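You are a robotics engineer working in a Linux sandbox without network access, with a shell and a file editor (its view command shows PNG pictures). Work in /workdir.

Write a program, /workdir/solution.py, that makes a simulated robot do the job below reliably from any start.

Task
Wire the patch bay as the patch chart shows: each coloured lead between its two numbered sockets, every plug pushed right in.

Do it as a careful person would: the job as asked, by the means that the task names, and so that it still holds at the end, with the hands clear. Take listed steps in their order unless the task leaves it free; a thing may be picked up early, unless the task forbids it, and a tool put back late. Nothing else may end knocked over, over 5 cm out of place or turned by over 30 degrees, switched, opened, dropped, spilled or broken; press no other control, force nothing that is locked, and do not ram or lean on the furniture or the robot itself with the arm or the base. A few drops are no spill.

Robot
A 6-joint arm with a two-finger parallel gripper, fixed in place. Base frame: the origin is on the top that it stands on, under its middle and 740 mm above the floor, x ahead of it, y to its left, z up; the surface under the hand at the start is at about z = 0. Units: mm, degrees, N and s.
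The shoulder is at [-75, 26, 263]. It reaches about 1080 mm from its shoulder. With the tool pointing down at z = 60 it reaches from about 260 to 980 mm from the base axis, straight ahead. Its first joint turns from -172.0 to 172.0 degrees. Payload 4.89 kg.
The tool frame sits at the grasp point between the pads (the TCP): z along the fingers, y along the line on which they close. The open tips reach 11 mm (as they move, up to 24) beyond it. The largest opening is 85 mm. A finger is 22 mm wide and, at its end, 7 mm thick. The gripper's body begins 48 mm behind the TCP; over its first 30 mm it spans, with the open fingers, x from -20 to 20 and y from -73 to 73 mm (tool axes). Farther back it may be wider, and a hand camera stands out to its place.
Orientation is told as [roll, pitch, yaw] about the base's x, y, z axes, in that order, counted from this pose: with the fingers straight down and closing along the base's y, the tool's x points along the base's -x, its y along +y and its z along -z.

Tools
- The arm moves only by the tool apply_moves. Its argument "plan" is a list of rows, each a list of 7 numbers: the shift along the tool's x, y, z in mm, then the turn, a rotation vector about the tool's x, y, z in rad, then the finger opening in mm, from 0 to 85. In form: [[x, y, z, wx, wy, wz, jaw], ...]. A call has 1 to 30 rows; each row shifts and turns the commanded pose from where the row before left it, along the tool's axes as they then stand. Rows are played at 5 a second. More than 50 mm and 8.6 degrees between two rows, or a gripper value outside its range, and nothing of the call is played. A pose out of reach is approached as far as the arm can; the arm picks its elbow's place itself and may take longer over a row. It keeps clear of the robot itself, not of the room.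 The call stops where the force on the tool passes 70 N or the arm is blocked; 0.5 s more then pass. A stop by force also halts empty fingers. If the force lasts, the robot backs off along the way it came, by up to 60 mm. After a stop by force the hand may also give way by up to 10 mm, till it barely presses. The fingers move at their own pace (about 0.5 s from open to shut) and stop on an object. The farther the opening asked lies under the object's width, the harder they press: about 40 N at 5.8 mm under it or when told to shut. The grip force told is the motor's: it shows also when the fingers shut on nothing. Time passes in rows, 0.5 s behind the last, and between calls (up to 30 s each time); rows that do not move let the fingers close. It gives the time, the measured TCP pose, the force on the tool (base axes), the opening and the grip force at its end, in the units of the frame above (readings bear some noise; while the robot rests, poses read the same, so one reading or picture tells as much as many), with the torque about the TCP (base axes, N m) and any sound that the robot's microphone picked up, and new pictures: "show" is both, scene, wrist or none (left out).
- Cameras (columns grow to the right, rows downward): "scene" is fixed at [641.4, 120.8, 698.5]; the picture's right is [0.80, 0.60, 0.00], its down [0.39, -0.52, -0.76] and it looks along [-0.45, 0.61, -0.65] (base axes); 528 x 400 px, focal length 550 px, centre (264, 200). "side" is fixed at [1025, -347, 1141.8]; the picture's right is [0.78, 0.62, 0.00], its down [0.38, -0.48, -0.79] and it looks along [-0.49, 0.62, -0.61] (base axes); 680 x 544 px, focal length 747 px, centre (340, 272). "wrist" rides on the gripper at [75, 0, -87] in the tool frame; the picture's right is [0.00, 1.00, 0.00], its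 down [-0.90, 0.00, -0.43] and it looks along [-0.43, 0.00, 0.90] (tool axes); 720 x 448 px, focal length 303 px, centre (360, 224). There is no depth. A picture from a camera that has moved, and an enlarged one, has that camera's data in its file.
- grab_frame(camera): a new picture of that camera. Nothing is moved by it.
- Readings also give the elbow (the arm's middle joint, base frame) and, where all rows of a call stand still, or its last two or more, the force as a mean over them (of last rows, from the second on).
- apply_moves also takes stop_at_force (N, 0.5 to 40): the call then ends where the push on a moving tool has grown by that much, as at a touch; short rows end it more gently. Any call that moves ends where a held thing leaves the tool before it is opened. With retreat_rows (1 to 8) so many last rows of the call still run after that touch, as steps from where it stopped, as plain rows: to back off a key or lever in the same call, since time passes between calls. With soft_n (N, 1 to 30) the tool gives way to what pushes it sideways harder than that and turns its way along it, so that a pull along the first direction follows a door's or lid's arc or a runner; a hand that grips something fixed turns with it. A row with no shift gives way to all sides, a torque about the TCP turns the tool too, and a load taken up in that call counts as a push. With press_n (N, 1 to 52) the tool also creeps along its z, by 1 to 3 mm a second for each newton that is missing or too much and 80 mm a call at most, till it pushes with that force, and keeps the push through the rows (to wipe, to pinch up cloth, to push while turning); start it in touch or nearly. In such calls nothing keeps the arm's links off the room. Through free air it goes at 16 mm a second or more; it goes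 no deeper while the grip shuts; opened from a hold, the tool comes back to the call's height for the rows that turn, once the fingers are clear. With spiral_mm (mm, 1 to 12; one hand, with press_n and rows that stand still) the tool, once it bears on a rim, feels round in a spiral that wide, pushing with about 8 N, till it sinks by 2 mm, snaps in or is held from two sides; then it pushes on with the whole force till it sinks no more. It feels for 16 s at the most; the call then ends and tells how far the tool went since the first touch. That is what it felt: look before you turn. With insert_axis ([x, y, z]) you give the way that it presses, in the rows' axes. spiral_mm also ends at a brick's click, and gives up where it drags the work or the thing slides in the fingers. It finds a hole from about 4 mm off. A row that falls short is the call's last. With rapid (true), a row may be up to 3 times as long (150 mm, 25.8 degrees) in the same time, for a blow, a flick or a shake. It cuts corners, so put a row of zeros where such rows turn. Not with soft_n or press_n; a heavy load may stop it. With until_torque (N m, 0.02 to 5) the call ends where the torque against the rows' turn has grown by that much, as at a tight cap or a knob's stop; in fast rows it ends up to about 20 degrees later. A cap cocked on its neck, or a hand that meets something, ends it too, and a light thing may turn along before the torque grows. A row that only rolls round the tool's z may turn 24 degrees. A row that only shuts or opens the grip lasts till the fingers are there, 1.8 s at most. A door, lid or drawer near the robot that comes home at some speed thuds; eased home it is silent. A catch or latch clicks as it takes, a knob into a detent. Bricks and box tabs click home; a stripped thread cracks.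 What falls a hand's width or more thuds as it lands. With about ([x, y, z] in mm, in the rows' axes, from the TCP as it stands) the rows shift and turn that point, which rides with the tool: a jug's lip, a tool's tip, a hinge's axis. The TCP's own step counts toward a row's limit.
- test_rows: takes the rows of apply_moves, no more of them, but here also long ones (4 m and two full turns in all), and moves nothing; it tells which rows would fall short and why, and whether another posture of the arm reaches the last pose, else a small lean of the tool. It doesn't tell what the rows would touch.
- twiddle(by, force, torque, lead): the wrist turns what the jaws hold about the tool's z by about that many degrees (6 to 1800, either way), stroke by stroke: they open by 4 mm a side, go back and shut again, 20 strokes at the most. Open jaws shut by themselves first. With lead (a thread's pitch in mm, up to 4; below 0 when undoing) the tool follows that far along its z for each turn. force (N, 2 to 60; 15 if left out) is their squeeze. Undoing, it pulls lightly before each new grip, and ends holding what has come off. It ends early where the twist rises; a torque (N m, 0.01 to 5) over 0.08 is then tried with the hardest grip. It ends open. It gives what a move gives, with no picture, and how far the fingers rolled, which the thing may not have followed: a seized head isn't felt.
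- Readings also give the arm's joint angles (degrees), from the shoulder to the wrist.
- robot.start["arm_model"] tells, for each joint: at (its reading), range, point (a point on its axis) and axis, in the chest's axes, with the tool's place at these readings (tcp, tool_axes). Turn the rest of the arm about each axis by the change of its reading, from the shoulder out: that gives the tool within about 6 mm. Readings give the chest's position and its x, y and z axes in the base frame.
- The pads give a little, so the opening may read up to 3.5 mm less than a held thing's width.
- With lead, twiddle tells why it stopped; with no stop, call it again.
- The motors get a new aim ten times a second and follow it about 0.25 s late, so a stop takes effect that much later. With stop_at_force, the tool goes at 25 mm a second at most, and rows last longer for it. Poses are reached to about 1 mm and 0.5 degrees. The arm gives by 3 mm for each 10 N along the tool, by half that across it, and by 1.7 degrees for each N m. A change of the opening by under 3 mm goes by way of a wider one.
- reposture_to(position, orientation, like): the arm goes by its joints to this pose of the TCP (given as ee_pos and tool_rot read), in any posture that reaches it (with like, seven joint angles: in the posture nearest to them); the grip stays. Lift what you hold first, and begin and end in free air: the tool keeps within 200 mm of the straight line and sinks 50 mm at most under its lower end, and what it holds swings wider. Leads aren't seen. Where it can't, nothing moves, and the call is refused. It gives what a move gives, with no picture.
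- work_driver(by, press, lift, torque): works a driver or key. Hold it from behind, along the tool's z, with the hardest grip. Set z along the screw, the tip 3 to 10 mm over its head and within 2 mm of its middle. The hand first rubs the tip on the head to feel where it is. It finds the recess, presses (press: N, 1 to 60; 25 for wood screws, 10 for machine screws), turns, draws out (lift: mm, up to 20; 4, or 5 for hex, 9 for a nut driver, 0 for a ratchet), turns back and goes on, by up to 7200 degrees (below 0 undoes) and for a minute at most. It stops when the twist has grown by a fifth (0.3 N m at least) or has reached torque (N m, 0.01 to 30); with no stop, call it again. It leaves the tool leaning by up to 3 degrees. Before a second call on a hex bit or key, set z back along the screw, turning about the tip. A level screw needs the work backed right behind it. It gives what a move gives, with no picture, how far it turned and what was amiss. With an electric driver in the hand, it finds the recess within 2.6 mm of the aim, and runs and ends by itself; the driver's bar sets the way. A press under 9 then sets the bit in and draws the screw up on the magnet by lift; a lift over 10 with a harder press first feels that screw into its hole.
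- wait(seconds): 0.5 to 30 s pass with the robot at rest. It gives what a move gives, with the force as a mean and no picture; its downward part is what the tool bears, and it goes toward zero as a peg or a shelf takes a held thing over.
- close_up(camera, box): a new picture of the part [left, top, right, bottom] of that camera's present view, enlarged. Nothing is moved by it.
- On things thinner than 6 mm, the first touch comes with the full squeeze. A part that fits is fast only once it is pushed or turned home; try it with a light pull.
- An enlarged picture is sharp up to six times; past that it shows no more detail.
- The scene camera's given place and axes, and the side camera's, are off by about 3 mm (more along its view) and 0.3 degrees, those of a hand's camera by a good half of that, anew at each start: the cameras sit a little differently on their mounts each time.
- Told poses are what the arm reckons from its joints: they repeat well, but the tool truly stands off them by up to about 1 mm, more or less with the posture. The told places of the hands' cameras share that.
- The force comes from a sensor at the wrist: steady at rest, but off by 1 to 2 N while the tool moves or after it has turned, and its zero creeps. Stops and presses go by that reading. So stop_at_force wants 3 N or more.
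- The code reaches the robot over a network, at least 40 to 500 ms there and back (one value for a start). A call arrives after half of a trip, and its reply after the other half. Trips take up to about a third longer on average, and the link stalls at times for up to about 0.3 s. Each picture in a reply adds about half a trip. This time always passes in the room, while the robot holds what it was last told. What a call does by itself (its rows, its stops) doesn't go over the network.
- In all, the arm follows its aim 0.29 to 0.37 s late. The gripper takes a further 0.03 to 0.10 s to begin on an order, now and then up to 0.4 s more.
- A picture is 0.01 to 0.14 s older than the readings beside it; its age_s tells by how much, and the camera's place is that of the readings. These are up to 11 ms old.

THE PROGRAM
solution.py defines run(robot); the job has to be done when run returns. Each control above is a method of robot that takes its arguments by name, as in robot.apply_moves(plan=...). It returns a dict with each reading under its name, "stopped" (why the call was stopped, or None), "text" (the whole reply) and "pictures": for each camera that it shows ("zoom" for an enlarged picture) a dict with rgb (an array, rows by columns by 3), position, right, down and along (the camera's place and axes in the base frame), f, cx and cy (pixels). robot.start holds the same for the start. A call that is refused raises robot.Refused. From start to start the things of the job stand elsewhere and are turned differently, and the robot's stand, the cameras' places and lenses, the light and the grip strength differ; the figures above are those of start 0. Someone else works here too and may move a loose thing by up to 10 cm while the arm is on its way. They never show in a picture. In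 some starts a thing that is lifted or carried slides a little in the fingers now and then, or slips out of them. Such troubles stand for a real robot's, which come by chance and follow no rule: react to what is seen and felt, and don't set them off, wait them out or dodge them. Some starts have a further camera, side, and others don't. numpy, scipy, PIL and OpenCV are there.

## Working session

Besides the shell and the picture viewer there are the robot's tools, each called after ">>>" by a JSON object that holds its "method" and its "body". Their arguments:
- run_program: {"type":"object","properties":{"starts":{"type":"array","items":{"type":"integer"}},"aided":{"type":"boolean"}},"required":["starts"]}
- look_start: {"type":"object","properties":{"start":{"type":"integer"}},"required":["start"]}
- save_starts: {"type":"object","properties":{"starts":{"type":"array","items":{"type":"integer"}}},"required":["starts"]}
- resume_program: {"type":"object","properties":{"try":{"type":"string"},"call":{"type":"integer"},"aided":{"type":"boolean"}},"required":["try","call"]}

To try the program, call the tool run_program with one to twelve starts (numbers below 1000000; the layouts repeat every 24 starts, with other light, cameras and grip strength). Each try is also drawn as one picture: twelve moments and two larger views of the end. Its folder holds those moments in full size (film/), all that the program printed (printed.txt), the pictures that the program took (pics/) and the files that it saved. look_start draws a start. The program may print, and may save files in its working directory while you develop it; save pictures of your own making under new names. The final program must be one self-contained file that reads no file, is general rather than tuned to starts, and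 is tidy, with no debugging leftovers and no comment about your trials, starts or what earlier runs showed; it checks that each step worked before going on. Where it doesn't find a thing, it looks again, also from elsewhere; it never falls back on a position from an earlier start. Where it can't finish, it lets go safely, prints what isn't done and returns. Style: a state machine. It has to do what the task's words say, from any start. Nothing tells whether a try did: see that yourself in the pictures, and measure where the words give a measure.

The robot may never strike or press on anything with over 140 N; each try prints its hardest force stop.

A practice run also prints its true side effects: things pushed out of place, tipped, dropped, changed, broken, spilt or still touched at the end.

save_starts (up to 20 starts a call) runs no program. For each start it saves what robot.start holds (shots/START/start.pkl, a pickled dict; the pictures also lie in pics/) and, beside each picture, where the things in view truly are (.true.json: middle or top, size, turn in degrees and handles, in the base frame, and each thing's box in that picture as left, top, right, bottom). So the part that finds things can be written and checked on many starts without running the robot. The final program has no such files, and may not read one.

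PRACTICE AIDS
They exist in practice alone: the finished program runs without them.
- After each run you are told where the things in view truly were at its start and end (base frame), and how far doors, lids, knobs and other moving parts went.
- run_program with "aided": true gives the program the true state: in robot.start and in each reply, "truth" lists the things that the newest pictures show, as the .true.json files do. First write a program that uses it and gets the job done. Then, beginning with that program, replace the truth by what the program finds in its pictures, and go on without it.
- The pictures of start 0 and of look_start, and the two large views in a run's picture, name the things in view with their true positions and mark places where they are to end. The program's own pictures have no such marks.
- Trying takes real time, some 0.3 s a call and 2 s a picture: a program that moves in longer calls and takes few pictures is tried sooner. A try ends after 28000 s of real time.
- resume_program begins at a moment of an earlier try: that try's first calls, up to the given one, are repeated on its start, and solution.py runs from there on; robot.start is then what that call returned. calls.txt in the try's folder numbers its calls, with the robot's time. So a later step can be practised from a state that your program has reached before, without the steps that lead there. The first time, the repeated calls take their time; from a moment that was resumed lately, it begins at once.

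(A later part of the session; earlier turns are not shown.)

```bash
cd /workdir && cat parts/70_plan.py
```

```text
# ---------------------------------------------------------------- what to move next, and how to grip it

@dataclass
class Throw:
    """A way of lowering a hanging lead that lays its free plug down on one side.

    Places are counted from where the held plug is to end: toward that side, back, and up.
    """
    route: tuple  # of the TCP, from where the free plug meets the table
    landing: tuple  # the free plug's place on the table, and how far it is turned outward
    scatter: float

    def poses(self, frame, side):
        route = [(*self.route[0][:2], HANG_Z), *self.route, (0, 62, 110)]
        return [Pose(frame.world([side * aside, d, z]), frame.heading) for aside, d, z in route]

    def landed(self, frame, side):
        aside, d, turn = self.landing
        return Plug("", frame.world([side * aside, d, BODY_RADIUS]), frame.heading - side * turn, 0.0)

    def track(self, frame, side):
        """Where on the table the free plug slides and comes to lie."""
        aside, d = np.add(self.route[0][:2], HANGING_OFFSET)
        plug = self.landed(frame, side)
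        slide = np.linspace(frame.world([side * aside, d, 0]), plug.point(PIN_LENGTH), 4)
        return np.concatenate([slide, plug.point(np.arange(15, BOOT_END, -15.0))])[:, :2]


THROWS = (Throw(((30, 0, 330), (0, 120, 150)), (74, 35, 13), 28),
          Throw(((100, 0, 330), (50, 120, 150)), (128, 94, 49), 25),
          Throw(((140, 50, 330),), (152, 128, 65), 18),
          Throw(((100, 100, 330),), (150, 165, 77), 12),
          Throw(((90, 135, 330), (0, 120, 150)), (135, 208, 92), 12))


@dataclass
class Errand:
    """One plug to move: into a socket, or, without one, to a spot nearby."""
    plug: Plug
    socket: int = None
    throw: Throw = None  # None if the lead's other plug is plugged in
    side: int = 0
    spot: Plug = None


def seated_plug(bay, colour, number):
    return Plug(colour, bay.world([socket_s(number), 0, SOCKET_Z]), bay.heading, 0.0)


def socket_of(bay, plug):
    """The socket that a plug's pin is in, or None."""
    s, d, z = bay.local(plug.front)
    number = int(np.clip(round(s / PITCH + (SOCKETS + 1) / 2), 1, SOCKETS))
    inside = abs(s - socket_s(number)) < 5 and d < PIN_LENGTH - 3 and abs(z - SOCKET_Z) < 9
    return number if inside and abs(wrap(plug.heading - bay.heading)) < 15 else None


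def lead_path(plugs):
    """A lead seen from above, from tip to tip, its cable taken as a smooth curve of the right length."""
    a, b, steps = plugs[0], plugs[-1], np.arange(PIN_LENGTH, BOOT_END, -6.0)
    u = np.linspace(0, 1, 50)[:, None]
    chord = a.point(BOOT_END) + u * u * (3 - 2 * u) * (b.point(BOOT_END) - a.point(BOOT_END))
    curves = chord - np.arange(0, 700, 25)[:, None, None] * u * (1 - u) * ((1 - u) * a.axis + u * b.axis)
    lengths = np.linalg.norm(np.diff(curves, axis=1), axis=2).sum(1)
    return np.concatenate([a.point(steps), curves[abs(lengths - CABLE_LENGTH).argmin()], b.point(steps[::-1])])[:, :2]


def depth_in(loop, points):
    """How far points lie inside a loop, seen from above; negative outside."""
    outline = loop.astype(np.float32)
    return np.array([cv2.pointPolygonTest(outline, (float(p[0]), float(p[1])), True) for p in points])


def trapped(plug, loop):
    """How surely a loose plug, with the start of its cable, lies under a plugged lead's loop: 0 to 1."""
    depth = depth_in(loop, plug.point(np.array([-6.0, -29, -60, -90]))) + [22, 22, 4, 0]
    return float(ramp(depth.max(), -6, 12))


def crowding(plug, path, spread):
    """How much of another lead lies about a plug's body; 1 is about one cable right through it."""
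    gaps = cdist(plug.core[:, :2], path).min(0)
    return float(np.exp(-0.5 * (gaps / spread) ** 2).sum() * 6 / (24 + 2.5 * spread))


@dataclass
class Plan:
    """The order of wiring that promises the least trouble.

    A wired lead's loop stands out over the table, so it should neither cover a plug that
    has yet to be picked up nor be where a later lead's free plug is laid down.
    """
    arm: Arm
    bay: Bay
    chart: dict
    plugs: dict
    home: dict
    failures: list
    shifted: list

    def __post_init__(self):
        self.loose = {c: [p for p in self.plugs[c] if self.home.get(socket_of(self.bay, p)) != c] for c in COLOURS}
        self.paths = {c: lead_path(self.plugs[c]) for c in COLOURS if self.plugs[c]}
        self.loops = {c: lead_path([seated_plug(self.bay, c, n) for n in self.chart[c]]) for c in COLOURS}
        errands = {c: list(self.errands(c)) for c in COLOURS}
        self.ways = {c: [(errand, *self.troubles(errand)) for errand in errands[c]] for c in COLOURS if errands[c]}
        self.steps = self.best_order()
        self.cost = self.total(self.steps)

    def errands(self, colour):
        """The ways of plugging in one more end of a lead."""
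        taken = {socket_of(self.bay, p): p for plugs in self.loose.values() for p in plugs}
        vacant = [n for n in self.chart[colour] if n not in self.home]
        begun = [Errand(taken[n], n) for n in vacant if n in taken and taken[n].colour == colour]
        yield from begun
        for plug, number in itertools.product([] if begun else self.loose[colour], set(vacant) - set(taken)):
            others = [p for p in self.loose[colour] if p is not plug]
            side = np.sign(np.mean(self.chart[colour]) - number)
            if len(vacant) == 1 or any(socket_of(self.bay, p) for p in others):
                yield Errand(plug, number)
            else:
                yield from (Errand(plug, number, throw, side) for throw in THROWS)

    @staticmethod
    def side_of(other, plug):
        return 1 if (other.point(-80.0) - plug.middle) @ direction(plug.heading - 90) > 0 else -1

    def awkwardness(self, plug):
        """The trouble in picking a plug up, apart from other leads."""
        pose = Pose(plug.middle + 17 * UP, plug.heading)
        turn = wrap(plug.heading - self.bay.heading)
        wrist = self.arm.wrist_angle(Pose(pose.position, self.bay.heading)) - turn
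        return (2 * ramp(-self.bay.clearance(plug.middle), -35, -15)
                + 3 * ramp(-self.arm.slack(pose), -30, 45)
                + 3 * ramp(-self.arm.room(pose), 0, 70)
                + 3 * ramp(abs(wrist), 155, 175)
                + (HARD + 1) * count_near(self.failures, plug.middle))

    def out_of_bounds(self, plug):
        s, d, _ = self.bay.local(plug.middle)
        return ramp(abs(s), WORK_HALF_LENGTH - 25, WORK_HALF_LENGTH + 10) + ramp(d, 215, 245)

    def troubles(self, errand):
        """An errand's own cost, and what each other lead adds while it is still loose and once it is wired."""
        plug, throw = errand.plug, errand.throw
        others = [c for c in self.paths if c != plug.colour]
        if socket_of(self.bay, plug):
            return 0.0, {}
        own = self.awkwardness(plug)
        loose = {c: 1.5 * crowding(plug, self.paths[c], 12) for c in others}
        wired = {c: sum((6 if p is plug else 1) * trapped(p, self.loops[c]) for p in self.loose[plug.colour]) for c in others}
        if throw:
            frame = self.bay.before(errand.socket)
            landed, track = throw.landed(frame, errand.side), throw.track(frame, errand.side)
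            against_its_bend = any(self.side_of(p, plug) != errand.side for p in self.loose[plug.colour] if p is not plug)
            own += (1.5 * self.awkwardness(landed) + 6 * self.out_of_bounds(landed) + 0.02 * throw.scatter
                    + 3 * ramp(-self.arm.room(throw.poses(frame, errand.side)[0]), 40, 110) + 3 * against_its_bend)
            for c in others:
                struck = sum(ramp(0.5 * throw.scatter - cdist(track, p.core[:, :2]).min(), -25, -5) for p in self.loose[c])
                loose[c] += 0.5 * crowding(landed, self.paths[c], 8 + throw.scatter) + 0.6 * struck
                wired[c] += 4 * ramp(throw.scatter + depth_in(self.loops[c], track).max(), -15, 20)
        return own, {c: (loose[c], wired[c]) for c in others}

    @staticmethod
    def total(steps):
        return sum(cost * 0.97 ** k for k, (cost, _) in enumerate(steps))

    def best_order(self):
        """(cost, first errand) for each lead still to be wired, in the cheapest order; begun leads come first."""
        @lru_cache(None)
        def order(waiting):
            options = []
            begun = [c for c in waiting if self.ways[c][0][0].throw is None]
            for colour in begun or waiting:
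                ways = [(own + sum(costs[c not in waiting] for c, costs in added.items()), errand)
                        for errand, own, added in self.ways[colour]]
                options.append([min(ways, key=lambda way: way[0])] + order(tuple(c for c in waiting if c != colour)))
            return min(options, key=self.total, default=[])

        return order(tuple(self.ways))

    def spots(self, plug):
        """Places near a loose plug where its cable would let it lie."""
        others = [p for p in self.plugs[plug.colour] if p is not plug]
        for number in filter(None, (socket_of(self.bay, p) for p in others)):
            frame = self.bay.before(number)
            landings = [throw.landed(frame, np.sign(frame.local(plug.middle)[0])) for throw in THROWS]
            return [replace(plug, front=plug.point(-50.0)),
                    *(replace(a, colour=plug.colour, front=(a.front + b.front) / 2, heading=(a.heading + b.heading) / 2)
                      for a, b in (*zip(landings, landings), *zip(landings, landings[1:])))]
        spots = [replace(plug, front=plug.front + self.bay.axes @ [s, d, BODY_RADIUS - plug.middle[2]])
                 for s, d in itertools.product((-55, -35, -20, 0, 20, 35, 55), (0, 35))]
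        return [spot for spot in spots if all(self.side_of(p, spot) == self.side_of(p, plug)
                                              and np.linalg.norm(spot.middle - p.middle) > 40 for p in others)]

    def shifts(self, colour):
        """(cost of all that is left, errand) for each way of shifting a loose plug of a lead."""
        for plug in self.loose[colour]:
            for spot in [] if socket_of(self.bay, plug) else self.spots(plug):
                way = np.linalg.norm(spot.middle - plug.middle)
                if way < 15 or self.bay.clearance(spot.point(PIN_LENGTH)) < 3:
                    continue
                effort = (1 + 0.3 * self.awkwardness(plug) + 6 * self.out_of_bounds(spot) + 0.008 * way
                          + 3 * count_near(self.shifted, plug.middle, 20))
                for c in set(self.paths) - {colour}:
                    if c in self.ways:
                        effort += sum(crowding(p, self.paths[c], 14) for p in (plug, spot))
                    else:
                        effort += 1.5 * trapped(plug, self.loops[c])
                moved = [spot if p is plug else p for p in self.plugs[colour]]
                yield replace(self, plugs={**self.plugs, colour: moved}).cost + effort, Errand(plug, spot=spot)

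    def next_errand(self):
        if not self.steps:
            return None
        first = self.steps[0]
        options = [(self.cost, first[1])]
        cost, worst = max(self.steps, key=lambda step: step[0]) if first[1].throw else first
        if cost > HARD and (worst.throw or count_near(self.failures, worst.plug.middle)):
            options += self.shifts(worst.plug.colour)
        return min(options, key=lambda option: option[0])[1]


@dataclass
class Grasp:
    cost: float
    pose: Pose
    opening: float
    seat: np.ndarray

    def encloses(self, cables):
        """Whether another lead's cable would be shut in between the fingers, over the plug."""
        x, y, z = self.pose.local(cables).T
        return np.sum((abs(x) < 11) & (abs(y) < self.opening / 2 - 1) & (z < self.seat[2] - BODY_RADIUS - 1)) > 20


def in_the_way(points, opening):
    """How many cables' worth of points (tool frame) the fingers would pinch or land on."""
    height = tip_depth(opening) - points[:, 2]
    beyond = abs(points[:, 1]) - opening / 2
    weight = np.select([beyond < 2.5, beyond < 8.5, (beyond < 15) & (height > 6)], [3.0, 1.5, 0.3])
    return float((weight * (abs(points[:, 0]) < 12.5) * (height > -0.5)).sum() / 100)


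def grasps(plug, holds, hindrance, lean_pitch, lean_roll):
    """Ways of gripping a plug from above, with the camera on the cable's side."""
    axes = tool_axes(plug.heading, plug.pitch + lean_pitch, lean_roll)
    for (back, radius), play in itertools.product(holds, (2.25, 3.75, 5.25, 7.75)):
        opening = 2 * (radius + play)
        tips = np.concatenate(hand_blocks(opening)[:2]).reshape(-1, 3) @ axes.T
        for depth, aside in itertools.product((6.5, 3.2), np.linspace(1.5 - play, play - 1.5, 5)):
            position = plug.point(-back) - axes @ [0, aside, tip_depth(2 * radius) - depth]
            raised = max(0.0, 0.7 - (position + tips)[:, 2].min()) / -axes[2, 2]
            pose = Pose(position - raised * axes[:, 2], plug.heading, plug.pitch + lean_pitch, lean_roll)
            cost = (hindrance(pose, opening) + 0.02 * abs(back - 17.5) + 0.12 * (6.5 - depth + raised)
                    + 0.08 * max(0.0, 4.5 - play + abs(aside)) + 0.006 * play)
            if depth - raised > 1.5:
                yield Grasp(cost, pose, opening, np.r_[pose.local(plug.front) * [1, 0, 1], -lean_pitch])


def best_grasp(arm, bay, plug, holds, hindrance):
    """The best grip among those that lean no more than the arm's reach and the bay demand; None if there is none."""
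    leans = itertools.product(range(-15, 22, 3), range(-18, 19, 2))
    for pitch, roll in sorted(leans, key=lambda lean: np.hypot(lean[0], 1.4 * lean[1])):
        axes = tool_axes(plug.heading, plug.pitch + pitch, roll)
        nominal = [Pose(plug.point(-back) - 18 * axes[:, 2], plug.heading, plug.pitch + pitch, roll) for back, _ in holds]
        if any(arm.can_reach(pose) and bay.clearance(pose.world(hand_points(19))).min() > 2 for pose in nominal):
            for grasp in sorted(grasps(plug, holds, hindrance, pitch, roll), key=lambda g: g.cost):
                if arm.can_reach(grasp.pose) and bay.clearance(grasp.pose.world(hand_points(grasp.opening))).min() > 2:
                    return grasp
    return None
```

```bash
cd /workdir && cat parts/20_view.py parts/30_bay.py parts/50_plugs.py
```

```text
# ---------------------------------------------------------------- pictures

def ramp(x, low, high):
    return np.clip((x - low) / (high - low), 0.0, 1.0)


def colour_shares(rgb):
    """How well each white-balanced pixel matches each chromatic lead colour, from 0 to 1."""
    hue, saturation, value = cv2.split(cv2.cvtColor(rgb.astype(np.float32), cv2.COLOR_RGB2HSV))
    hue = np.where(hue > 300, hue - 360, hue)
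    vivid = ramp(saturation, 0.25, 0.55) * ramp(saturation * value, 8, 22)
    return {name: vivid * ramp(hue, low - 3, low + 1) * ramp(-hue, -high - 3, -high + 1)
            for name, (low, high) in HUES.items()}


class View:
    """A picture with its camera. mount corrects the camera: shift (3), turn (3), focal length in %."""

    def __init__(self, picture, mount=None, hand=None, opening=85.0):
        self.picture, self.hand, self.opening = picture, hand, opening
        self.height, self.width = picture["rgb"].shape[:2]
        self.centre = np.array([picture["cx"], picture["cy"]], float)
        self.remount(np.zeros(7) if mount is None else mount)

    def remount(self, mount):
        told = np.array([self.picture[k] for k in ("right", "down", "along")], float).T
        self.position = np.asarray(self.picture["position"], float) + told @ mount[:3]
        self.axes = told @ Rotation.from_rotvec(mount[3:6], degrees=True).as_matrix()
        self.focal = self.picture["f"] * (1 + mount[6] / 100)

    def project(self, points):
        local = (points - self.position) @ self.axes
        return self.centre + self.focal * local[..., :2] / np.maximum(local[..., 2:], 1e-3)

    def rays(self, pixels):
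        local = (np.asarray(pixels, float) - self.centre) / self.focal
        return unit(np.concatenate([local, np.ones_like(local[..., :1])], -1) @ self.axes.T)

    def on_level(self, pixels, z):
        rays = self.rays(pixels)
        return self.position + rays * (z - self.position[2]) / np.minimum(rays[..., 2:], -1e-3)

    def sample(self, layer, pixels, outside=0.0):
        """Values of a picture-sized layer at pixel places of any shape."""
        flat = np.clip(pixels.reshape(-1, 2) - 0.5, -9, 9999).astype(np.float32)
        padded = np.concatenate([flat, np.zeros((-len(flat) % 1024 or 1024, 2), np.float32)])
        values = cv2.remap(layer, padded.reshape(-1, 1024, 2), None, cv2.INTER_LINEAR,
                           borderMode=cv2.BORDER_CONSTANT, borderValue=(outside,) * 4)
        return values.reshape(len(padded), -1)[:len(flat)].reshape(pixels.shape[:-1] + layer.shape[2:])

    def at(self, layer, points, outside=0.0):
        return self.sample(layer, self.project(points), outside)

    @cached_property
    def rgb(self):
        return np.asarray(self.picture["rgb"], np.float32)

    @cached_property
    def grey(self):
        return self.rgb.mean(2)

    @cached_property
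    def balanced(self):
        """The picture with its colour cast taken out, judged by the dull pixels."""
        dull = (np.ptp(self.rgb, axis=2) < 0.35 * self.rgb.max(2)) & (self.grey >= np.median(self.grey))
        cast = np.median(self.rgb[dull] / (self.grey[dull, None] + 1e-3), axis=0) if dull.any() else 1.0
        return cv2.GaussianBlur(self.rgb, (0, 0), 0.6) / np.float32(cast)

    @cached_property
    def clear(self):
        """1 where the gripper does not hide the scene."""
        blocks = hand_blocks(self.opening)[:-2] if self.hand else []
        hidden = self.silhouette(*(self.hand.world(block) for block in blocks))
        return cv2.erode((~hidden).astype(np.float32), np.ones((5, 5), np.uint8))

    def silhouette(self, *solids):
        """Mask of the pixels covered by convex solids, each given by its corners."""
        mask = np.zeros((self.height, self.width), np.uint8)
        for corners in solids:
            pixels = np.clip(self.project(corners.reshape(-1, 3)), -3e4, 3e4)
            cv2.fillConvexPoly(mask, cv2.convexHull(pixels.astype(np.int32)), 1)
        return mask > 0


def edge_lines(view, points, outward, reach):
    """Short lines of pixels across an outline; returns them with their directions and px per mm."""
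    pixels = view.project(points)
    across = view.project(points + outward) - pixels
    steps = np.linspace(-reach, reach, 41)
    return pixels[:, None] + across[:, None] * steps[:, None], unit(across), np.linalg.norm(across, axis=1)


def strongest_edges(lines, strength):
    """The pixel where each line's edge strength peaks, and that strength."""
    rows = np.arange(len(lines))
    best = strength[:, 1:-1].argmax(1) + 1
    fraction = peak_offset(*(strength[rows, best + k] for k in (-1, 0, 1)))
    return lines[rows, best] + (lines[:, 1] - lines[:, 0]) * fraction[:, None], strength[rows, best]


def slope_along(samples):
    return np.gradient(cv2.GaussianBlur(samples, (7, 1), 1.2), axis=1)


# ---------------------------------------------------------------- the bay

def socket_s(number):
    return (number - (SOCKETS + 1) / 2) * PITCH


class Frame:
    """Axes on the table: s to the right of a heading, d against it, z up."""

    def __init__(self, x, y, heading):
        self.origin = np.array([x, y, 0.0])
        self.heading = float(wrap(heading))
        self.inward = direction(heading)
        self.axes = np.array([direction(heading - 90), -self.inward, UP]).T

    def world(self, sdz):
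        return self.origin + np.asarray(sdz, float) @ self.axes.T

    def local(self, points):
        return (points - self.origin) @ self.axes


class Bay(Frame):
    """The bay's place: the middle of its face on the table, and the heading of a plug going in."""

    def before(self, number):
        return Frame(*self.world([socket_s(number), 0, 0])[:2], self.heading)

    def clearance(self, points):
        """Distance of points from the bay's box; 0 inside it."""
        middle = np.array([0, -BAY_DEPTH / 2, BAY_TOP / 2])
        half = np.array([BAY_HALF_LENGTH, BAY_DEPTH / 2, BAY_TOP / 2])
        return np.linalg.norm(np.maximum(abs(self.local(points) - middle) - half, 0), axis=-1)


def match_label_strip(view, around, span, headings, cell):
    """Best place for a bright strip on the dark top of the bay: (score up to 1, Bay)."""
    brightness = np.log(cv2.GaussianBlur(view.grey, (0, 0), 0.7) + 8)
    margin = int(220 / cell)
    count = int(span / cell)
    steps = np.arange(-count - margin, count + margin + 1) * cell
    grid = lattice(steps, steps, [BAY_TOP])[:, :, 0]
    best = (-9.0, None)
    for heading in headings:
        frame = Bay(around[0], around[1], heading)
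        plan = view.at(brightness, frame.world(grid), float(np.median(brightness)))
        wide, narrow, thin = (cv2.blur(plan, (int(d / cell) | 1, int(s / cell) | 1))
                              for s, d in ((52, 28), (12, 28), (52, 12)))

        def shifted(layer, s, d):
            i, j = margin + round(s / cell), margin + round(d / cell)
            return layer[i:i + 2 * count + 1, j:j + 2 * count + 1]

        score = 0.0
        for s in np.arange(-3, 4) * 56:
            strip = shifted(wide, s, -20)
            behind = np.maximum(shifted(wide, s, -52), shifted(wide, s, -80))
            score = score + np.tanh(1.5 * (strip - behind)) + 0.3 * np.tanh(3 * (strip - shifted(thin, s, 4)))
        for side in (-1, 1):
            score = score + np.tanh(1.5 * (shifted(narrow, side * 188, -20) - shifted(narrow, side * 200, -20)))
        i, j = np.unravel_index(score.argmax(), score.shape)
        if score[i, j] / 11.1 > best[0]:
            place = frame.world([(i - count) * cell, (j - count) * cell, 0])
            best = (float(score[i, j] / 11.1), Bay(place[0], place[1], heading))
    return best


def search_bay(view, around, span, headings):
    _, rough = match_label_strip(view, around, span, headings, 4.0)
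    return match_label_strip(view, rough.origin, 16, rough.heading + np.arange(-3, 3.1, 0.75), 2.0)


@lru_cache(None)
def bay_outline():
    """Bright-to-dark edges of the labels and socket rings: points, outward normals, socket (0: label)."""
    rows = []
    for number in range(1, SOCKETS + 1):
        s = socket_s(number)
        for side in (-1, 1):
            rows += [[s + side * 9, LABEL_BACK, BAY_TOP, 0, -1, 0, 0], [s + side * 10, LABEL_FRONT, BAY_TOP, 0, 1, 0, 0]]
            rows += [[s + side * LABEL_HALF_WIDTH, d, BAY_TOP, side, 0, 0, 0] for d in (-25, -22)]
        for radius, sense, count in ((RING_RADIUS, 1, 20), (HOLE_RADIUS, -1, 8)):
            for a in np.arange(count) * 2 * np.pi / count:
                rows.append([s + radius * np.cos(a), 0, SOCKET_Z + radius * np.sin(a),
                             sense * np.cos(a), 0, sense * np.sin(a), number])
    rows = np.array(rows, float)
    return rows[:, :3], rows[:, 3:6], rows[:, 6].astype(int)


def bay_edges(view, bay, reach, chosen):
    """The chosen outline points that the view shows: points in the bay's frame, pixels, normals."""
    points, outward, socket = (part[chosen] for part in bay_outline())
    world, outward = bay.world(points), outward @ bay.axes.T
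    lines, _, _ = edge_lines(view, world, outward, reach)
    grey = view.sample(view.grey, lines, np.nan)
    inside = np.isfinite(grey).all(1) & (view.at(view.clear, world) > 0.99)
    grey = np.nan_to_num(grey)
    pixels, _ = strongest_edges(lines, -slope_along(grey))
    fall = (np.maximum.accumulate(grey, 1) + 6) / (grey + 6)
    facing = np.where(socket[:, None] > 0, -bay.inward, UP)
    seen = inside & (fall.max(1) > 1.3) & ((unit(view.position - world) * facing).sum(1) > 0.4)
    tangent = unit(view.project(world + np.cross(facing, outward)) - view.project(world))
    return points[seen], pixels[seen], (tangent[:, ::-1] * [1, -1])[seen]


def confirmed(views, bay):
    """The share of label edges that show where they should; 0 if more do with the bay one socket along."""
    is_label = bay_outline()[2] == 0
    counts = []
    for shift in (0, -PITCH, PITCH):
        place, edges = Bay(*bay.world([shift, 0, 0])[:2], bay.heading), set()
        for view in views:
            points, pixels, normals = bay_edges(view, place, 4.0, is_label)
            miss = ((view.project(place.world(points)) - pixels) * normals).sum(1)
            edges.update(map(tuple, points[abs(miss) < 1.2]))
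        counts.append(len(edges))
    return counts[0] / is_label.sum() * (max(counts) < counts[0] + 4)


def fit_bay(views, bay, mount=None):
    """Refine the bay's place on its edges, and the camera's mount too if one is given; returns both."""
    is_label = bay_outline()[2] == 0
    x = np.r_[bay.origin[:2], bay.heading, [] if mount is None else mount]
    prior = np.r_[x[:3], 0 * x[3:]]
    spread = [100, 100, 100, 2, 2, 5, 0.3, 0.3, 0.3, 0.4][:len(x)]

    def misses(view, place, edges):
        points, pixels, normals = edges
        return ((view.project(place.world(points)) - pixels) * normals).sum(1)

    def adopt(x):
        for view in views if mount is not None else []:
            view.remount(x[3:])
        return Bay(*x[:3])

    def all_misses(x):
        place = adopt(x)
        return np.concatenate([misses(view, place, edges) for view, edges in zip(views, found)])

    for reach, chosen in ((5.0, is_label), (3.5, slice(None)), (2.5, slice(None)), (2.5, slice(None))):
        found = [bay_edges(view, bay, reach, chosen) for view in views]
        x = robust_fit(all_misses, x, prior, spread, 0.6)
        bay = adopt(x)
    return bay, x[3:]


# ---------------------------------------------------------------- plugs and cables

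@dataclass
class Plug:
    colour: str
    front: np.ndarray  # middle of the body's front face
    heading: float
    pitch: float
    score: float = 0.0

    @cached_property
    def axis(self):
        return direction(self.heading, self.pitch)

    def point(self, t):
        return self.front + np.multiply.outer(t, self.axis)

    @property
    def middle(self):
        return self.point(-BODY_LENGTH / 2)

    @property
    def core(self):
        return self.point(np.linspace(-BODY_LENGTH + 3, -3, 6))

    def solids(self, margin):
        """Points all through the pin, the body and the boot, each grown by a margin."""
        left = direction(self.heading + 90)
        for start, end, radius, step in ((0, PIN_LENGTH, PIN_RADIUS, 0.5), (SHOULDER_END, 0, BODY_RADIUS, 2.0), (BOOT_END, 0, 4.0, 2.0)):
            across = np.linspace(-1, 1, int(1.3 * radius) + 2) * (radius + margin)
            grid = lattice(np.arange(start - margin, end + margin + 1, step), across, across).reshape(-1, 3)
            inside = np.hypot(grid[:, 1], grid[:, 2]) < 1.04 * (radius + margin)
            yield self.front + grid[inside] @ [self.axis, left, np.cross(self.axis, left)]

    def seen_from(self, view):
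        """Rows: along the plug, across it in the picture, and toward the camera."""
        across = unit(np.cross(view.position - self.front, self.axis))
        return np.array([self.axis, across, np.cross(self.axis, across)])


def lead_layers(view, bay):
    """Per lead colour, how much each pixel looks like it; under "any", like any of them.

    "shown" marks where a lead could be seen at all, "open" where no known plug covers it either.
    """
    layers = colour_shares(view.balanced)
    vivid = np.max(list(layers.values()), axis=0)
    whole = view.silhouette(bay.world(lattice([-219, 219], [-103, 3], [0, 65])))
    table = (vivid < 0.2) & (view.clear > 0) & ~whole
    brightness = view.balanced.min(2)
    level = np.percentile(brightness[table], 60) if table.any() else 128.0
    weight = cv2.blur(table.astype(np.float32), (81, 81))
    filler = (cv2.blur(brightness * table, (81, 81)) + 0.01 * level) / (weight + 0.01)
    filled = np.clip(np.where(table, brightness, filler), 0, 255).astype(np.uint8)
    window = int(min(60 * view.focal / view.position[2], 200)) | 1
    ground = np.maximum(cv2.medianBlur(filled, window), 0.6 * level)
    layers["white"] = ramp(brightness / ground, 1.1, 1.3) * (1 - vivid)
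    trim = view.silhouette(bay.world(lattice([-219, 219], [-103, 1], [41, 65])),
                           bay.world(lattice([-220, -204], [-103, 3], [0, 65])),
                           bay.world(lattice([204, 220], [-103, 3], [0, 65])))
    layers = {name: (layer * view.clear * ~trim).astype(np.float32) for name, layer in layers.items()}
    layers["any"] = np.max(list(layers.values()), axis=0)
    layers["shown"] = (view.clear * ~trim).astype(np.float32)
    layers["open"] = layers["shown"].copy()
    return layers


def plug_radius(t):
    return np.interp(t, [BOOT_END - 0.1, BOOT_END, SHOULDER_END - 0.1, SHOULDER_END, -BODY_LENGTH, 0, 0.1],
                     [CABLE_RADIUS, 2.8, 4.3, 5.3, BODY_RADIUS, BODY_RADIUS, PIN_RADIUS])


@lru_cache(None)
def plug_pattern():
    """Test points (along, across, weight): positive where a plug shows its colour, negative where not."""
    groups = [(lattice(np.arange(-29, -1, 4.5), [-5.3, -2, 2, 5.3]), 0.8),
              (lattice([-35, -38, -42, -46], [-0.8, 0.8]), 0.2),
              (lattice(np.arange(-27, -2, 6.0), [-9.2, 9.2]), -0.45),
              (lattice([5, 10], [-4, 0, 4]), -0.3),
              (lattice([-37, -41], [-6.5, 6.5]), -0.25)]
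    return np.concatenate([np.c_[g.reshape(-1, 2), np.full(g.size // 2, 2 * w / g.size)] for g, w in groups])


def plug_outline(plug, view, flanks=range(-28, 0, 2)):
    """The coloured part's outline as the view sees it: points and normals in plug.seen_from(view) axes."""
    rows = [(t, side * plug_radius(t), 0, 0, side, 0) for side in (-1, 1) for t in (*flanks, -37, -39, -41)]
    along, _, toward = plug.seen_from(view) @ (view.position - plug.front)

    def on_rim(t, y, end):
        ahead = along - t + 1e-6
        z = -end * np.sign(ahead) * np.sqrt(plug_radius(t) ** 2 - y * y)
        return (t, y, z, *unit(np.sign(ahead) * np.array([-z * toward, y * ahead, z * ahead])))

    for y in np.outer((1.0, 2.5, 3.8, 4.8, 5.6, 6.3), (-1, 1)).flat:
        if along < 0 or abs(y) > PIN_RADIUS:
            rows.append(on_rim(0, y, 1))
        if abs(y) > 4.5:
            rims = [on_rim(t, y, -1) for t in (SHOULDER_END, -BODY_LENGTH) if plug_radius(t) > abs(y)]
            rows.append(min(rims, key=lambda rim: rim[0] - rim[2] * (along + BODY_LENGTH) / toward))
    rows = np.array(rows, float)
    return rows[:, :3], rows[:, 3:]


class Scene:
    """What a few hand-camera views show of the leads."""

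    def __init__(self, views, bay):
        self.views, self.bay, self.known = views, bay, []
        self.layers = [lead_layers(view, bay) for view in views]

    def pattern_score(self, colour, fronts, axes, only=None):
        """How well plugs with these fronts and axes match the views that show them, up to 1."""
        along, across, weight = plug_pattern().T
        total, counted = 0.0, 0.0
        for view, layers in zip(self.views, self.layers):
            if only not in (None, view):
                continue
            sideways = unit(np.cross(view.position - fronts, axes))
            pixels = view.project(fronts[:, None] + along[:, None] * axes[:, None] + across[:, None] * sideways[:, None])
            own, anything = view.sample(layers[colour], pixels), view.sample(layers["any"], pixels)
            shown = ramp(view.sample(layers["shown"], pixels).mean(1), 0.75, 0.95)
            total = total + shown * (np.where(weight > 0, 0.5 * (own + anything), own) @ weight)
            counted = counted + shown
        return total / np.maximum(counted, min(len(self.views), 1.15))

    def cover(self, name, points):
        """A layer's mean over each row of points, in the views that show them; 0.5 where none does."""
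        layer, shown = (sum(view.at(layers[key], points).mean(-1) for view, layers in zip(self.views, self.layers))
                        for key in (name, "shown"))
        return (layer + 0.05) / (shown + 0.1)

    def doubt(self, plug):
        """What speaks against a plug: wide colour beside it, no cable running on farther than a pin would, a remote place."""
        left = direction(plug.heading + 90)
        patch = lattice(np.arange(-55, 0, 5.0), np.arange(9, 26, 4.0)).reshape(-1, 2)
        bulk = max(self.cover("any", plug.front + patch @ [plug.axis, side * left]) for side in (-1, 1))
        run = np.arange(22, 50, 4.0)
        bends = lattice(np.linspace(-9, 9, 27), np.linspace(-3, 9, 7)).reshape(-1, 1, 2) @ [left, UP]
        tails = plug.point(BOOT_END - run) + bends * run[:, None] ** 2 / 1000
        beside = np.maximum(*(self.cover(plug.colour, tails + aside * left) for aside in (-6, 6)))
        cable = (self.cover(plug.colour, tails) - beside).max()
        remote = ramp(abs(self.bay.local(plug.middle)[0]), BAY_HALF_LENGTH + 120, BAY_HALF_LENGTH + 170)
        return float(0.4 * ramp(bulk, 0.5, 0.8) + 0.3 * ramp(-cable, -0.25, -0.08) + 0.15 * remote)

    def guess_plug(self, colour, view, pixel):
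        """The best-matching level plug whose body covers a pixel: first in that view, then in height."""
        heading, slide, aside = lattice(np.arange(0, 360, 7.5), np.arange(6, 26, 3.0), np.linspace(-7.5, 7.5, 7)).reshape(-1, 3).T
        axes = direction(heading, 0 * heading).T
        offsets = axes * slide[:, None] + np.cross(UP, axes) * aside[:, None]
        best = np.argsort(self.pattern_score(colour, view.on_level(pixel, 15.0) + offsets, axes, view))[-16:]
        heights = np.arange(BODY_RADIUS, BAY_TOP + 12, 3.0)
        z, best = np.repeat(heights, len(best)), np.tile(best, len(heights))
        fronts = view.on_level(pixel, z[:, None]) + offsets[best]
        scores = self.pattern_score(colour, fronts, axes[best]) - 0.0012 * (z - BODY_RADIUS)
        k = scores.argmax()
        return Plug(colour, fronts[k], heading[best[k]], 0.0, scores[k])

    def refine(self, plug):
        """Fit a plug's outline to the edges of its colour in all views."""
        def plug_at(x):
            return Plug(plug.colour, x[:3] + direction(*x[3:]) * BODY_LENGTH / 2, *x[3:])

        def misses(x):
            trial = plug_at(x)
            return np.concatenate([((view.project(trial.front + points @ trial.seen_from(view)) - pixels) * normals).sum(1)
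                                   for view, points, pixels, normals in found])

        x = start = np.r_[plug.middle, plug.heading, plug.pitch]
        for reach in (5.0, 3.5, 2.5):
            trial, found = plug_at(x), []
            for view, layers in zip(self.views, self.layers):
                points, outward = plug_outline(trial, view)
                basis = trial.seen_from(view)
                lines, normals, scale = edge_lines(view, trial.front + points @ basis, outward @ basis, reach)
                own, anything = view.sample(layers[plug.colour], lines), view.sample(layers["any"], lines)
                gap = round(min(20 / reach * max(1.0, 1.5 / np.median(scale)), 14))
                inner, outer = (np.clip(np.arange(41) + k, 0, 40) for k in (-gap, gap))
                fall = ramp(own[:, inner] - own[:, outer], 0.15, 0.6) * (1 - 0.6 * (anything - own)[:, outer])
                contrast = np.linalg.norm(slope_along(view.sample(view.rgb, lines)), axis=2)
                pixels, _ = strongest_edges(lines, fall * contrast)
                seen = (fall.max(1) > 0.35) & (view.sample(layers["open"], lines).min(1) > 0.5)
                found.append((view, points[seen], pixels[seen], (normals * fall.max(1)[:, None])[seen]))
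            x = robust_fit(misses, x, start, [20, 20, 7, 50, 14], 0.7)
        result = plug_at(x)
        result.score = float(self.pattern_score(plug.colour, result.front[None], result.axis[None])[0]) - self.doubt(result)
        return result

    def blobs(self, colour):
        """(view, pixel) of every patch of a colour that is thicker than a cable, thickest first."""
        found = []
        for view, layers in zip(self.views, self.layers):
            scale = view.focal / (view.position[2] - 10)
            size = max(1.0, scale / 0.8)
            small = cv2.resize(layers[colour], None, fx=1 / size, fy=1 / size, interpolation=cv2.INTER_AREA)
            near, far = (cv2.GaussianBlur(small, (0, 0), mm * scale / size) for mm in (5.0, 16.0))
            peaks = (near >= cv2.dilate(near, np.ones((9, 9), np.uint8))) & (near > 0.42) & (far < 0.64)
            found += [(near[v, u], view, (np.array([u, v]) + 0.5) * size) for v, u in np.argwhere(peaks)]
        return [item[1:] for item in sorted(found, key=lambda item: -item[0])]

    def still_seated(self, plug):
        """False if the views clearly show that a plug is not right in its socket any more."""
        gaps = np.arange(0, PIN_LENGTH, 1.0)
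        scores = self.pattern_score(plug.colour, plug.point(-gaps), np.tile(plug.axis, (len(gaps), 1)))
        shown = any(view.at(layers["shown"], plug.core).min() > 0.5 for view, layers in zip(self.views, self.layers))
        return not shown or scores[:3].max() > max(0.2, scores.max() - 0.15)

    def set_aside(self, plugs):
        """Take known plugs out of their colours' layers, so that a partner stands out even right under one."""
        self.known += plugs
        for plug, (view, layers) in itertools.product(plugs, zip(self.views, self.layers)):
            elsewhere = ~view.silhouette(*plug.solids(margin=1.2))
            layers[plug.colour] *= elsewhere
            layers["open"] *= elsewhere

    def plugs(self, colour, near=None, expected=()):
        """The plugs of a colour, two at most: the known ones, then the best. With near, it looks only around that point."""
        def consider(guess):
            if guess.score < 0.38:
                return
            plug = self.refine(guess)
            if plug.score < 0.85:
                turned = Plug(colour, plug.point(SHOULDER_END), plug.heading + 180, -plug.pitch)
                plug = max(plug, self.refine(turned), key=lambda p: p.score)
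            if plug.score > 0.44 and plug.middle[2] > -3:
                found.append(plug)

        found = [replace(plug, score=2.0) for plug in self.known if plug.colour == colour]
        if len(found) == 2:
            return found
        for plug in expected:
            consider(replace(plug, score=self.pattern_score(colour, plug.front[None], plug.axis[None])[0]))
        for view, pixel in self.blobs(colour):
            ray = view.rays(pixel)
            s, d, _ = self.bay.local(view.on_level(pixel, 15.0))
            if abs(s) > 520 or d > 400 or d < (-15 if abs(s) < BAY_HALF_LENGTH else -200):
                continue
            if near is not None and np.linalg.norm(np.cross(near - view.position, ray)) > 70:
                continue
            if all(np.linalg.norm(np.cross(plug.core - view.position, ray), axis=1).min() > 7 for plug in found):
                consider(self.guess_plug(colour, view, pixel))
        for plug, side in itertools.product(found[:2], (-1, 1)):  # two plugs that touch make one patch
            view = max(self.views, key=lambda view: unit(plug.middle - view.position) @ view.axes[:, 2])
            beside = plug.middle + side * 2.2 * BODY_RADIUS * direction(plug.heading + 90)
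            if view.at(self.layers[self.views.index(view)][colour], beside) > 0.5:
                consider(self.guess_plug(colour, view, view.project(beside)))
        kept = []
        for plug in sorted(found, key=lambda p: -p.score):
            if all(9 < np.linalg.norm(other.core - plug.middle, axis=1).min() < CABLE_LENGTH + 40 for other in kept):
                kept.append(plug)
        return kept[:2]

    def clutter(self, plug):
        """Points, 6 cubic mm each, of what lies beside a plug or over it: all of them, and those of other leads' cables."""
        grid = lattice(np.arange(-66, 40, 2.0), np.arange(-36, 37, 1.5), np.arange(2, 60, 2.0)).reshape(-1, 3)
        foot, axes = plug.front * [1, 1, 0], np.array([direction(plug.heading), direction(plug.heading + 90), UP])
        for view, layers in zip(self.views, self.layers):
            points = foot + grid @ axes
            grid = grid[(view.at(layers["any"], points) > 0.4) | (view.at(layers["shown"], points) < 0.5)]
        points = foot + grid @ axes
        beside = abs(grid[:, 1]) > BODY_RADIUS + 2
        others = [other for colour in COLOURS for other in self.plugs(colour, plug.middle)
                  if other.score > SURE and 9 < np.linalg.norm(other.middle - plug.middle) < 110]
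        cables = {}
        for colour in COLOURS:
            solids = [solid for p in (plug, *others) if p.colour == colour for solid in p.solids(margin=1.5)]
            votes = sum(view.at(layers[colour] * ~view.silhouette(*solids), points) > 0.4
                        for view, layers in zip(self.views, self.layers))
            cables[colour] = points[np.where(beside, votes >= 2, (votes == len(self.views)) & (colour != plug.colour))]
        return (np.concatenate([*cables.values(), *(solid for other in others for solid in other.solids(margin=0.7))]),
                np.concatenate([cables[colour] for colour in COLOURS if colour != plug.colour]))
```

```bash
cd /workdir && cat devhook.py lib.py ed.py an.sh vs.py v3.py lg.py; ls runs | tail -30; df -h /workdir | tail -1
```

```text
# ---- dev hooks
import pickle as _pk, time as _time, traceback as _tb
cv2.setNumThreads(1)
np.set_printoptions(precision=1,suppress=True,linewidth=200)
_N=[0]; _TRUTH={}; _T0=_time.time(); _CALLS=[0]
def dlog(*a):
    with open('log.txt','a') as f: print(*[round(float(x),2) if isinstance(x,(float,np.floating)) else x[:60] if isinstance(x,str) and x.startswith('stopped') else x for x in a],file=f)
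def dtruth(r):
    T=r.get('truth') or []
    _TRUTH['last']=T
def dstate(job,state): dlog('%s t=%.0f cpu=%.0f call=%d'%(state.__name__.upper(),_time.time()-_T0,_time.process_time(),_CALLS[0]))
def _pl(job,p):
    s,d,z=job.bay.local(p.front); return '%s(%.0f,%.0f%s h%.0f%s%s)'%(p.colour[0],s,d,',%.0f'%z*(abs(z-7)>2.5).item(),wrap(p.heading-job.bay.heading),' p%.0f'%p.pitch*int(abs(p.pitch)>3),' %.2f'%p.score*int(0<p.score<.75))
def dplug(job,p): dlog('  plug',_pl(job,p))
def dplugs(job): dlog('  ',' '.join((_pl(job,p) if job.home.get(socket_of(job.bay,p))!=c else '%s%d:%.1f'%(c[0],socket_of(job.bay,p),job.bay.local(p.front)[1])) for c in COLOURS for p in job.plugs[c]),'MISSING' if sum(map(len,job.plugs.values()))<12 else '')
def derrand(job):
    e=job.errand
    dlog('  errand',e and (_pl(job,e.plug),e.socket,e.spot and 'shift'+_pl(job,e.spot)[1:],e.throw and 'T%d%s'%(THROWS.index(e.throw),_pl(job,replace(e.throw.landed(job.bay.before(e.socket),e.side),colour='>')))))
def dsave(tag,job,views,**kw):
    _N[0]+=1
    vs=[dict(picture={**v.picture,'rgb':cv2.imencode('.jpg',np.ascontiguousarray(v.picture['rgb']),[cv2.IMWRITE_JPEG_QUALITY,97,cv2.IMWRITE_JPEG_SAMPLING_FACTOR,0x111111])[1]},hand=(v.hand.position,v.hand.heading,v.hand.pitch,v.hand.roll),opening=v.opening) for v in views]
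    e=job.errand
    _pk.dump(dict(views=vs,truth=_TRUTH.get('last'),bay=(*job.bay.origin[:2],job.bay.heading),mount=job.mount,seat=job.seat,home=dict(job.home),chart=job.chart,
        plug=e and (e.plug.colour,e.plug.front,e.plug.heading,e.plug.pitch),socket=e and e.socket,**kw),open('d%03d_%s.pkl'%(_N[0],tag),'wb'))
    dlog('  saved d%03d_%s'%(_N[0],tag))
class _Count:
    def __init__(s,r): s.r=r; s.start=r.start; s.Refused=r.Refused
    def __getattr__(s,n):
        def f(**k):
            _CALLS[0]+=1
            r=getattr(s.r,n)(**k)
            if r.get('heard') and r['heard']!='snap': dlog('  !!! heard',r['heard'])
            if r.get('stopped') and 'as much as was asked' not in r['stopped']: dlog('  !!! stop:',' '+r['stopped'][:200],r.get('contact_force'))
            return r
        return f
_run=run
def run(robot):
    try: _run(_Count(robot))
    except Exception:
        dlog(_tb.format_exc()); print(_tb.format_exc()[-400:])
    dlog('END t=%.0f cpu=%.0f'%(_time.time()-_T0,_time.process_time()))
import glob,pickle,time,sys
for _f in sorted(glob.glob('/workdir/parts/*.py')): exec(compile(open(_f).read(),_f,'exec'))
np.set_printoptions(precision=2,suppress=True,linewidth=200)
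def dload(p):
    d=pickle.load(open(p,'rb'))
    d['views']=[View({**v['picture'],'rgb':cv2.imdecode(v['picture']['rgb'],1)},d.get('mount'),Pose(*v['hand']),v['opening']) for v in d['views']]
    if 'bay' in d: d['bay']=Bay(*d['bay'])
    return d
def show(ims,cols=2,scale=1,out='/workdir/tmp/a.png'):
    from mont import mont
    mont([np.ascontiguousarray(np.clip(i,0,255).astype(np.uint8)[:,:,::-1]) for i in ims],out,cols,scale)
def draw_plugs(v,plugs,im=None,k=1):
    im=np.ascontiguousarray(v.rgb.astype(np.uint8)) if im is None else im
    if k>1: im=cv2.resize(im,None,fx=k,fy=k,interpolation=cv2.INTER_CUBIC)
    for p in plugs:
        pts,_=plug_outline(p,v)
        for u in v.project(np.r_[p.front+pts@p.seen_from(v),p.point(np.array([10,20,30.]))]):
            cv2.circle(im,(int(u[0]*k),int(u[1]*k)),int(k>1),(255,0,255),-1)
    return im
def cmp_truth(p,truth):
    T=[t for t in truth or [] if t['name']==p.colour+' patch plug']
    if not T: return None
    c=p.point(-5.);t=min(T,key=lambda t:np.linalg.norm(c-t['centre']))
    return np.r_[c-t['centre'],(p.heading-t['yaw'])%180-90,p.pitch,t.get('tilt',0)-90]
def sub(f,a,b,n=1):
    p='/workdir/parts/'+f+'.py' if '/' not in f and not f.endswith('.py') else f
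    s=open(p).read()
    assert s.count(a)>=1,(f,a)
    assert n==0 or s.count(a)==n,(f,a,s.count(a))
    open(p,'w').write(s.replace(a,b))
def cut(f,a,b,new):
    "replace from the start of a up to (not including) b"
    p='/workdir/parts/'+f+'.py';s=open(p).read()
    assert s.count(a)==1,(f,a,s.count(a))
    i=s.index(a);j=s.index(b,i+1) if b else len(s)
    open(p,'w').write(s[:i]+new+s[j:])
#!/bin/bash
# anomalies only
python3 lg.py "$@" | grep -E '==|shift|ENC|G([3-9]|2\.[5-9]|[0-9][0-9])|short([3-9]|[0-9][0-9])| W[0-9]|P[0-9].*P[0-9]|!| M| FB.|. FB|NOGRASP|BAD|END|Trace|half \[[-0-9.]* -?[0-9]\.|pit-?[0-9][0-9]' | cut -c1-${W:-170}
from lib import *
# view a saved survey/close with detections: vs.py file [scale]
def detect(d):
    S=Scene(d['views'],d['bay']);b=d['bay'];H=d['home']
    S.set_aside([seated_plug(b,c,n) for n,c in H.items()])
    return S,[p for c in COLOURS for p in S.plugs(c,expected=[seated_plug(b,c,n) for n in d['chart'][c] if n not in H]) if p.score<2]
def fmt(b,P): return ' '.join('%s(%.0f,%.0f,%.0f h%.0f p%.0f %.2f)'%(p.colour[0],*b.local(p.front),wrap(p.heading-b.heading),p.pitch,p.score) for p in P)
if __name__=='__main__':
    for f in sorted(glob.glob(sys.argv[1])):
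        d=dload(f);S,P=detect(d);print(f[5:],fmt(d['bay'],[p for p in P if p.score>0]))
    show([draw_plugs(v,[p for p in P if p.score>0]) for v in d['views'][-4:]],2,float(sys.argv[2]) if len(sys.argv)>2 else .8)
import sys; sys.path.insert(0,'/workdir')
from vs import *
# v3.py run file:view ...
ims=[]
for a in sys.argv[2:]:
    n,k=a.split(':');d=dload(glob.glob(f'{sys.argv[1]}/d{int(n):03d}*')[0]);S,P=detect(d);P=[p for p in P if p.score>0]
    print(n,fmt(d['bay'],P))
    for j in k: ims.append(draw_plugs(d['views'][int(j)],P))
show(ims,2,.9)
import sys,re,os
N=int(os.environ.get('N',99))
for r in sys.argv[1:]:
    print('==',r);line='';out=[]
    for l in open(r+'/log.txt'):
        l=re.sub(r' +',' ',l.strip()).replace('[ ','[').replace(' ]',']').replace("'",'')
        if l.startswith('CHOOSE'): out.append(line);line='c'+l.split('call=')[1]
        elif l.startswith('errand'): line+=' '+l[8:-1].replace(', None','').replace(', ',' ')
        elif l.startswith('saved') and 'close' in l: line+=' '+l[6:10]
        elif l=='grasp none': line+=' NOGRASP'
        elif l.startswith('grasp'):
            g=float(l.split('cost ')[1].split()[0]);a,b=map(float,l.split()[1:3]);line+=(' G%.1f'%g)*(g>.3)+('(%.0f,%.0f)'%(a,b))*(abs(a)+abs(b)>8)+' ENC'*('ENC' in l)
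        elif l.startswith('down short') and float(l.split()[2])>2: line+=' short'+l.split()[2]
        elif l.startswith('width'): line+='' if abs(float(l[6:])-14)<1 else ' W'+l[6:]
        elif l.startswith('gauge2'): p=float(l.split()[-2][:-1]);line+=(' pit%.0f'%p)*(abs(p)>1.5)
        elif l.startswith('gauge') and float(l.split()[-1])<.5: line+=' BADGAUGE'+l.split()[-1]
        elif l.startswith('half') and 'stopped' in l: line+=' '+l[:l.index('stopped')]
        elif l.startswith('push'): line+=' snap' if 'snap' in l else ' P'+l.split('] [')[1].split()[1]
        elif l.startswith('!!!'): line+=' '+l[2:60]
        elif l.startswith('FIND_BAY'): line+=' FB'
        elif l.endswith('MISSING'): line+=' M'
        elif l.startswith(('END','Trace')): line+=' '+l
    out.append(line)
    if os.environ.get('Q'): out=[re.sub(r'^c\d+ (.)\(.*?\) (\d+)( T\d)?(>\(.*?\))? d\d+( G[01]\.\d)? snap$',r'\1\2\3;@',o) for o in out]
    print('\n'.join(out[:N]).replace('@\n',' '))
012_start2
012_start3
012_start4
012_start5
012_start6
013_start0
014_start6
015_start6
015_start7
015_start8
015_start9
016_start10
016_start11
016_start12
016_start13
016_start14
016_start15
016_start16
016_start17
016_start6
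016_start7
016_start8
016_start9
017_start10
018_start18
018_start19
018_start20
018_start21
018_start22
018_start23
/dev/vda        252G  5.3G   76G   7% /
```

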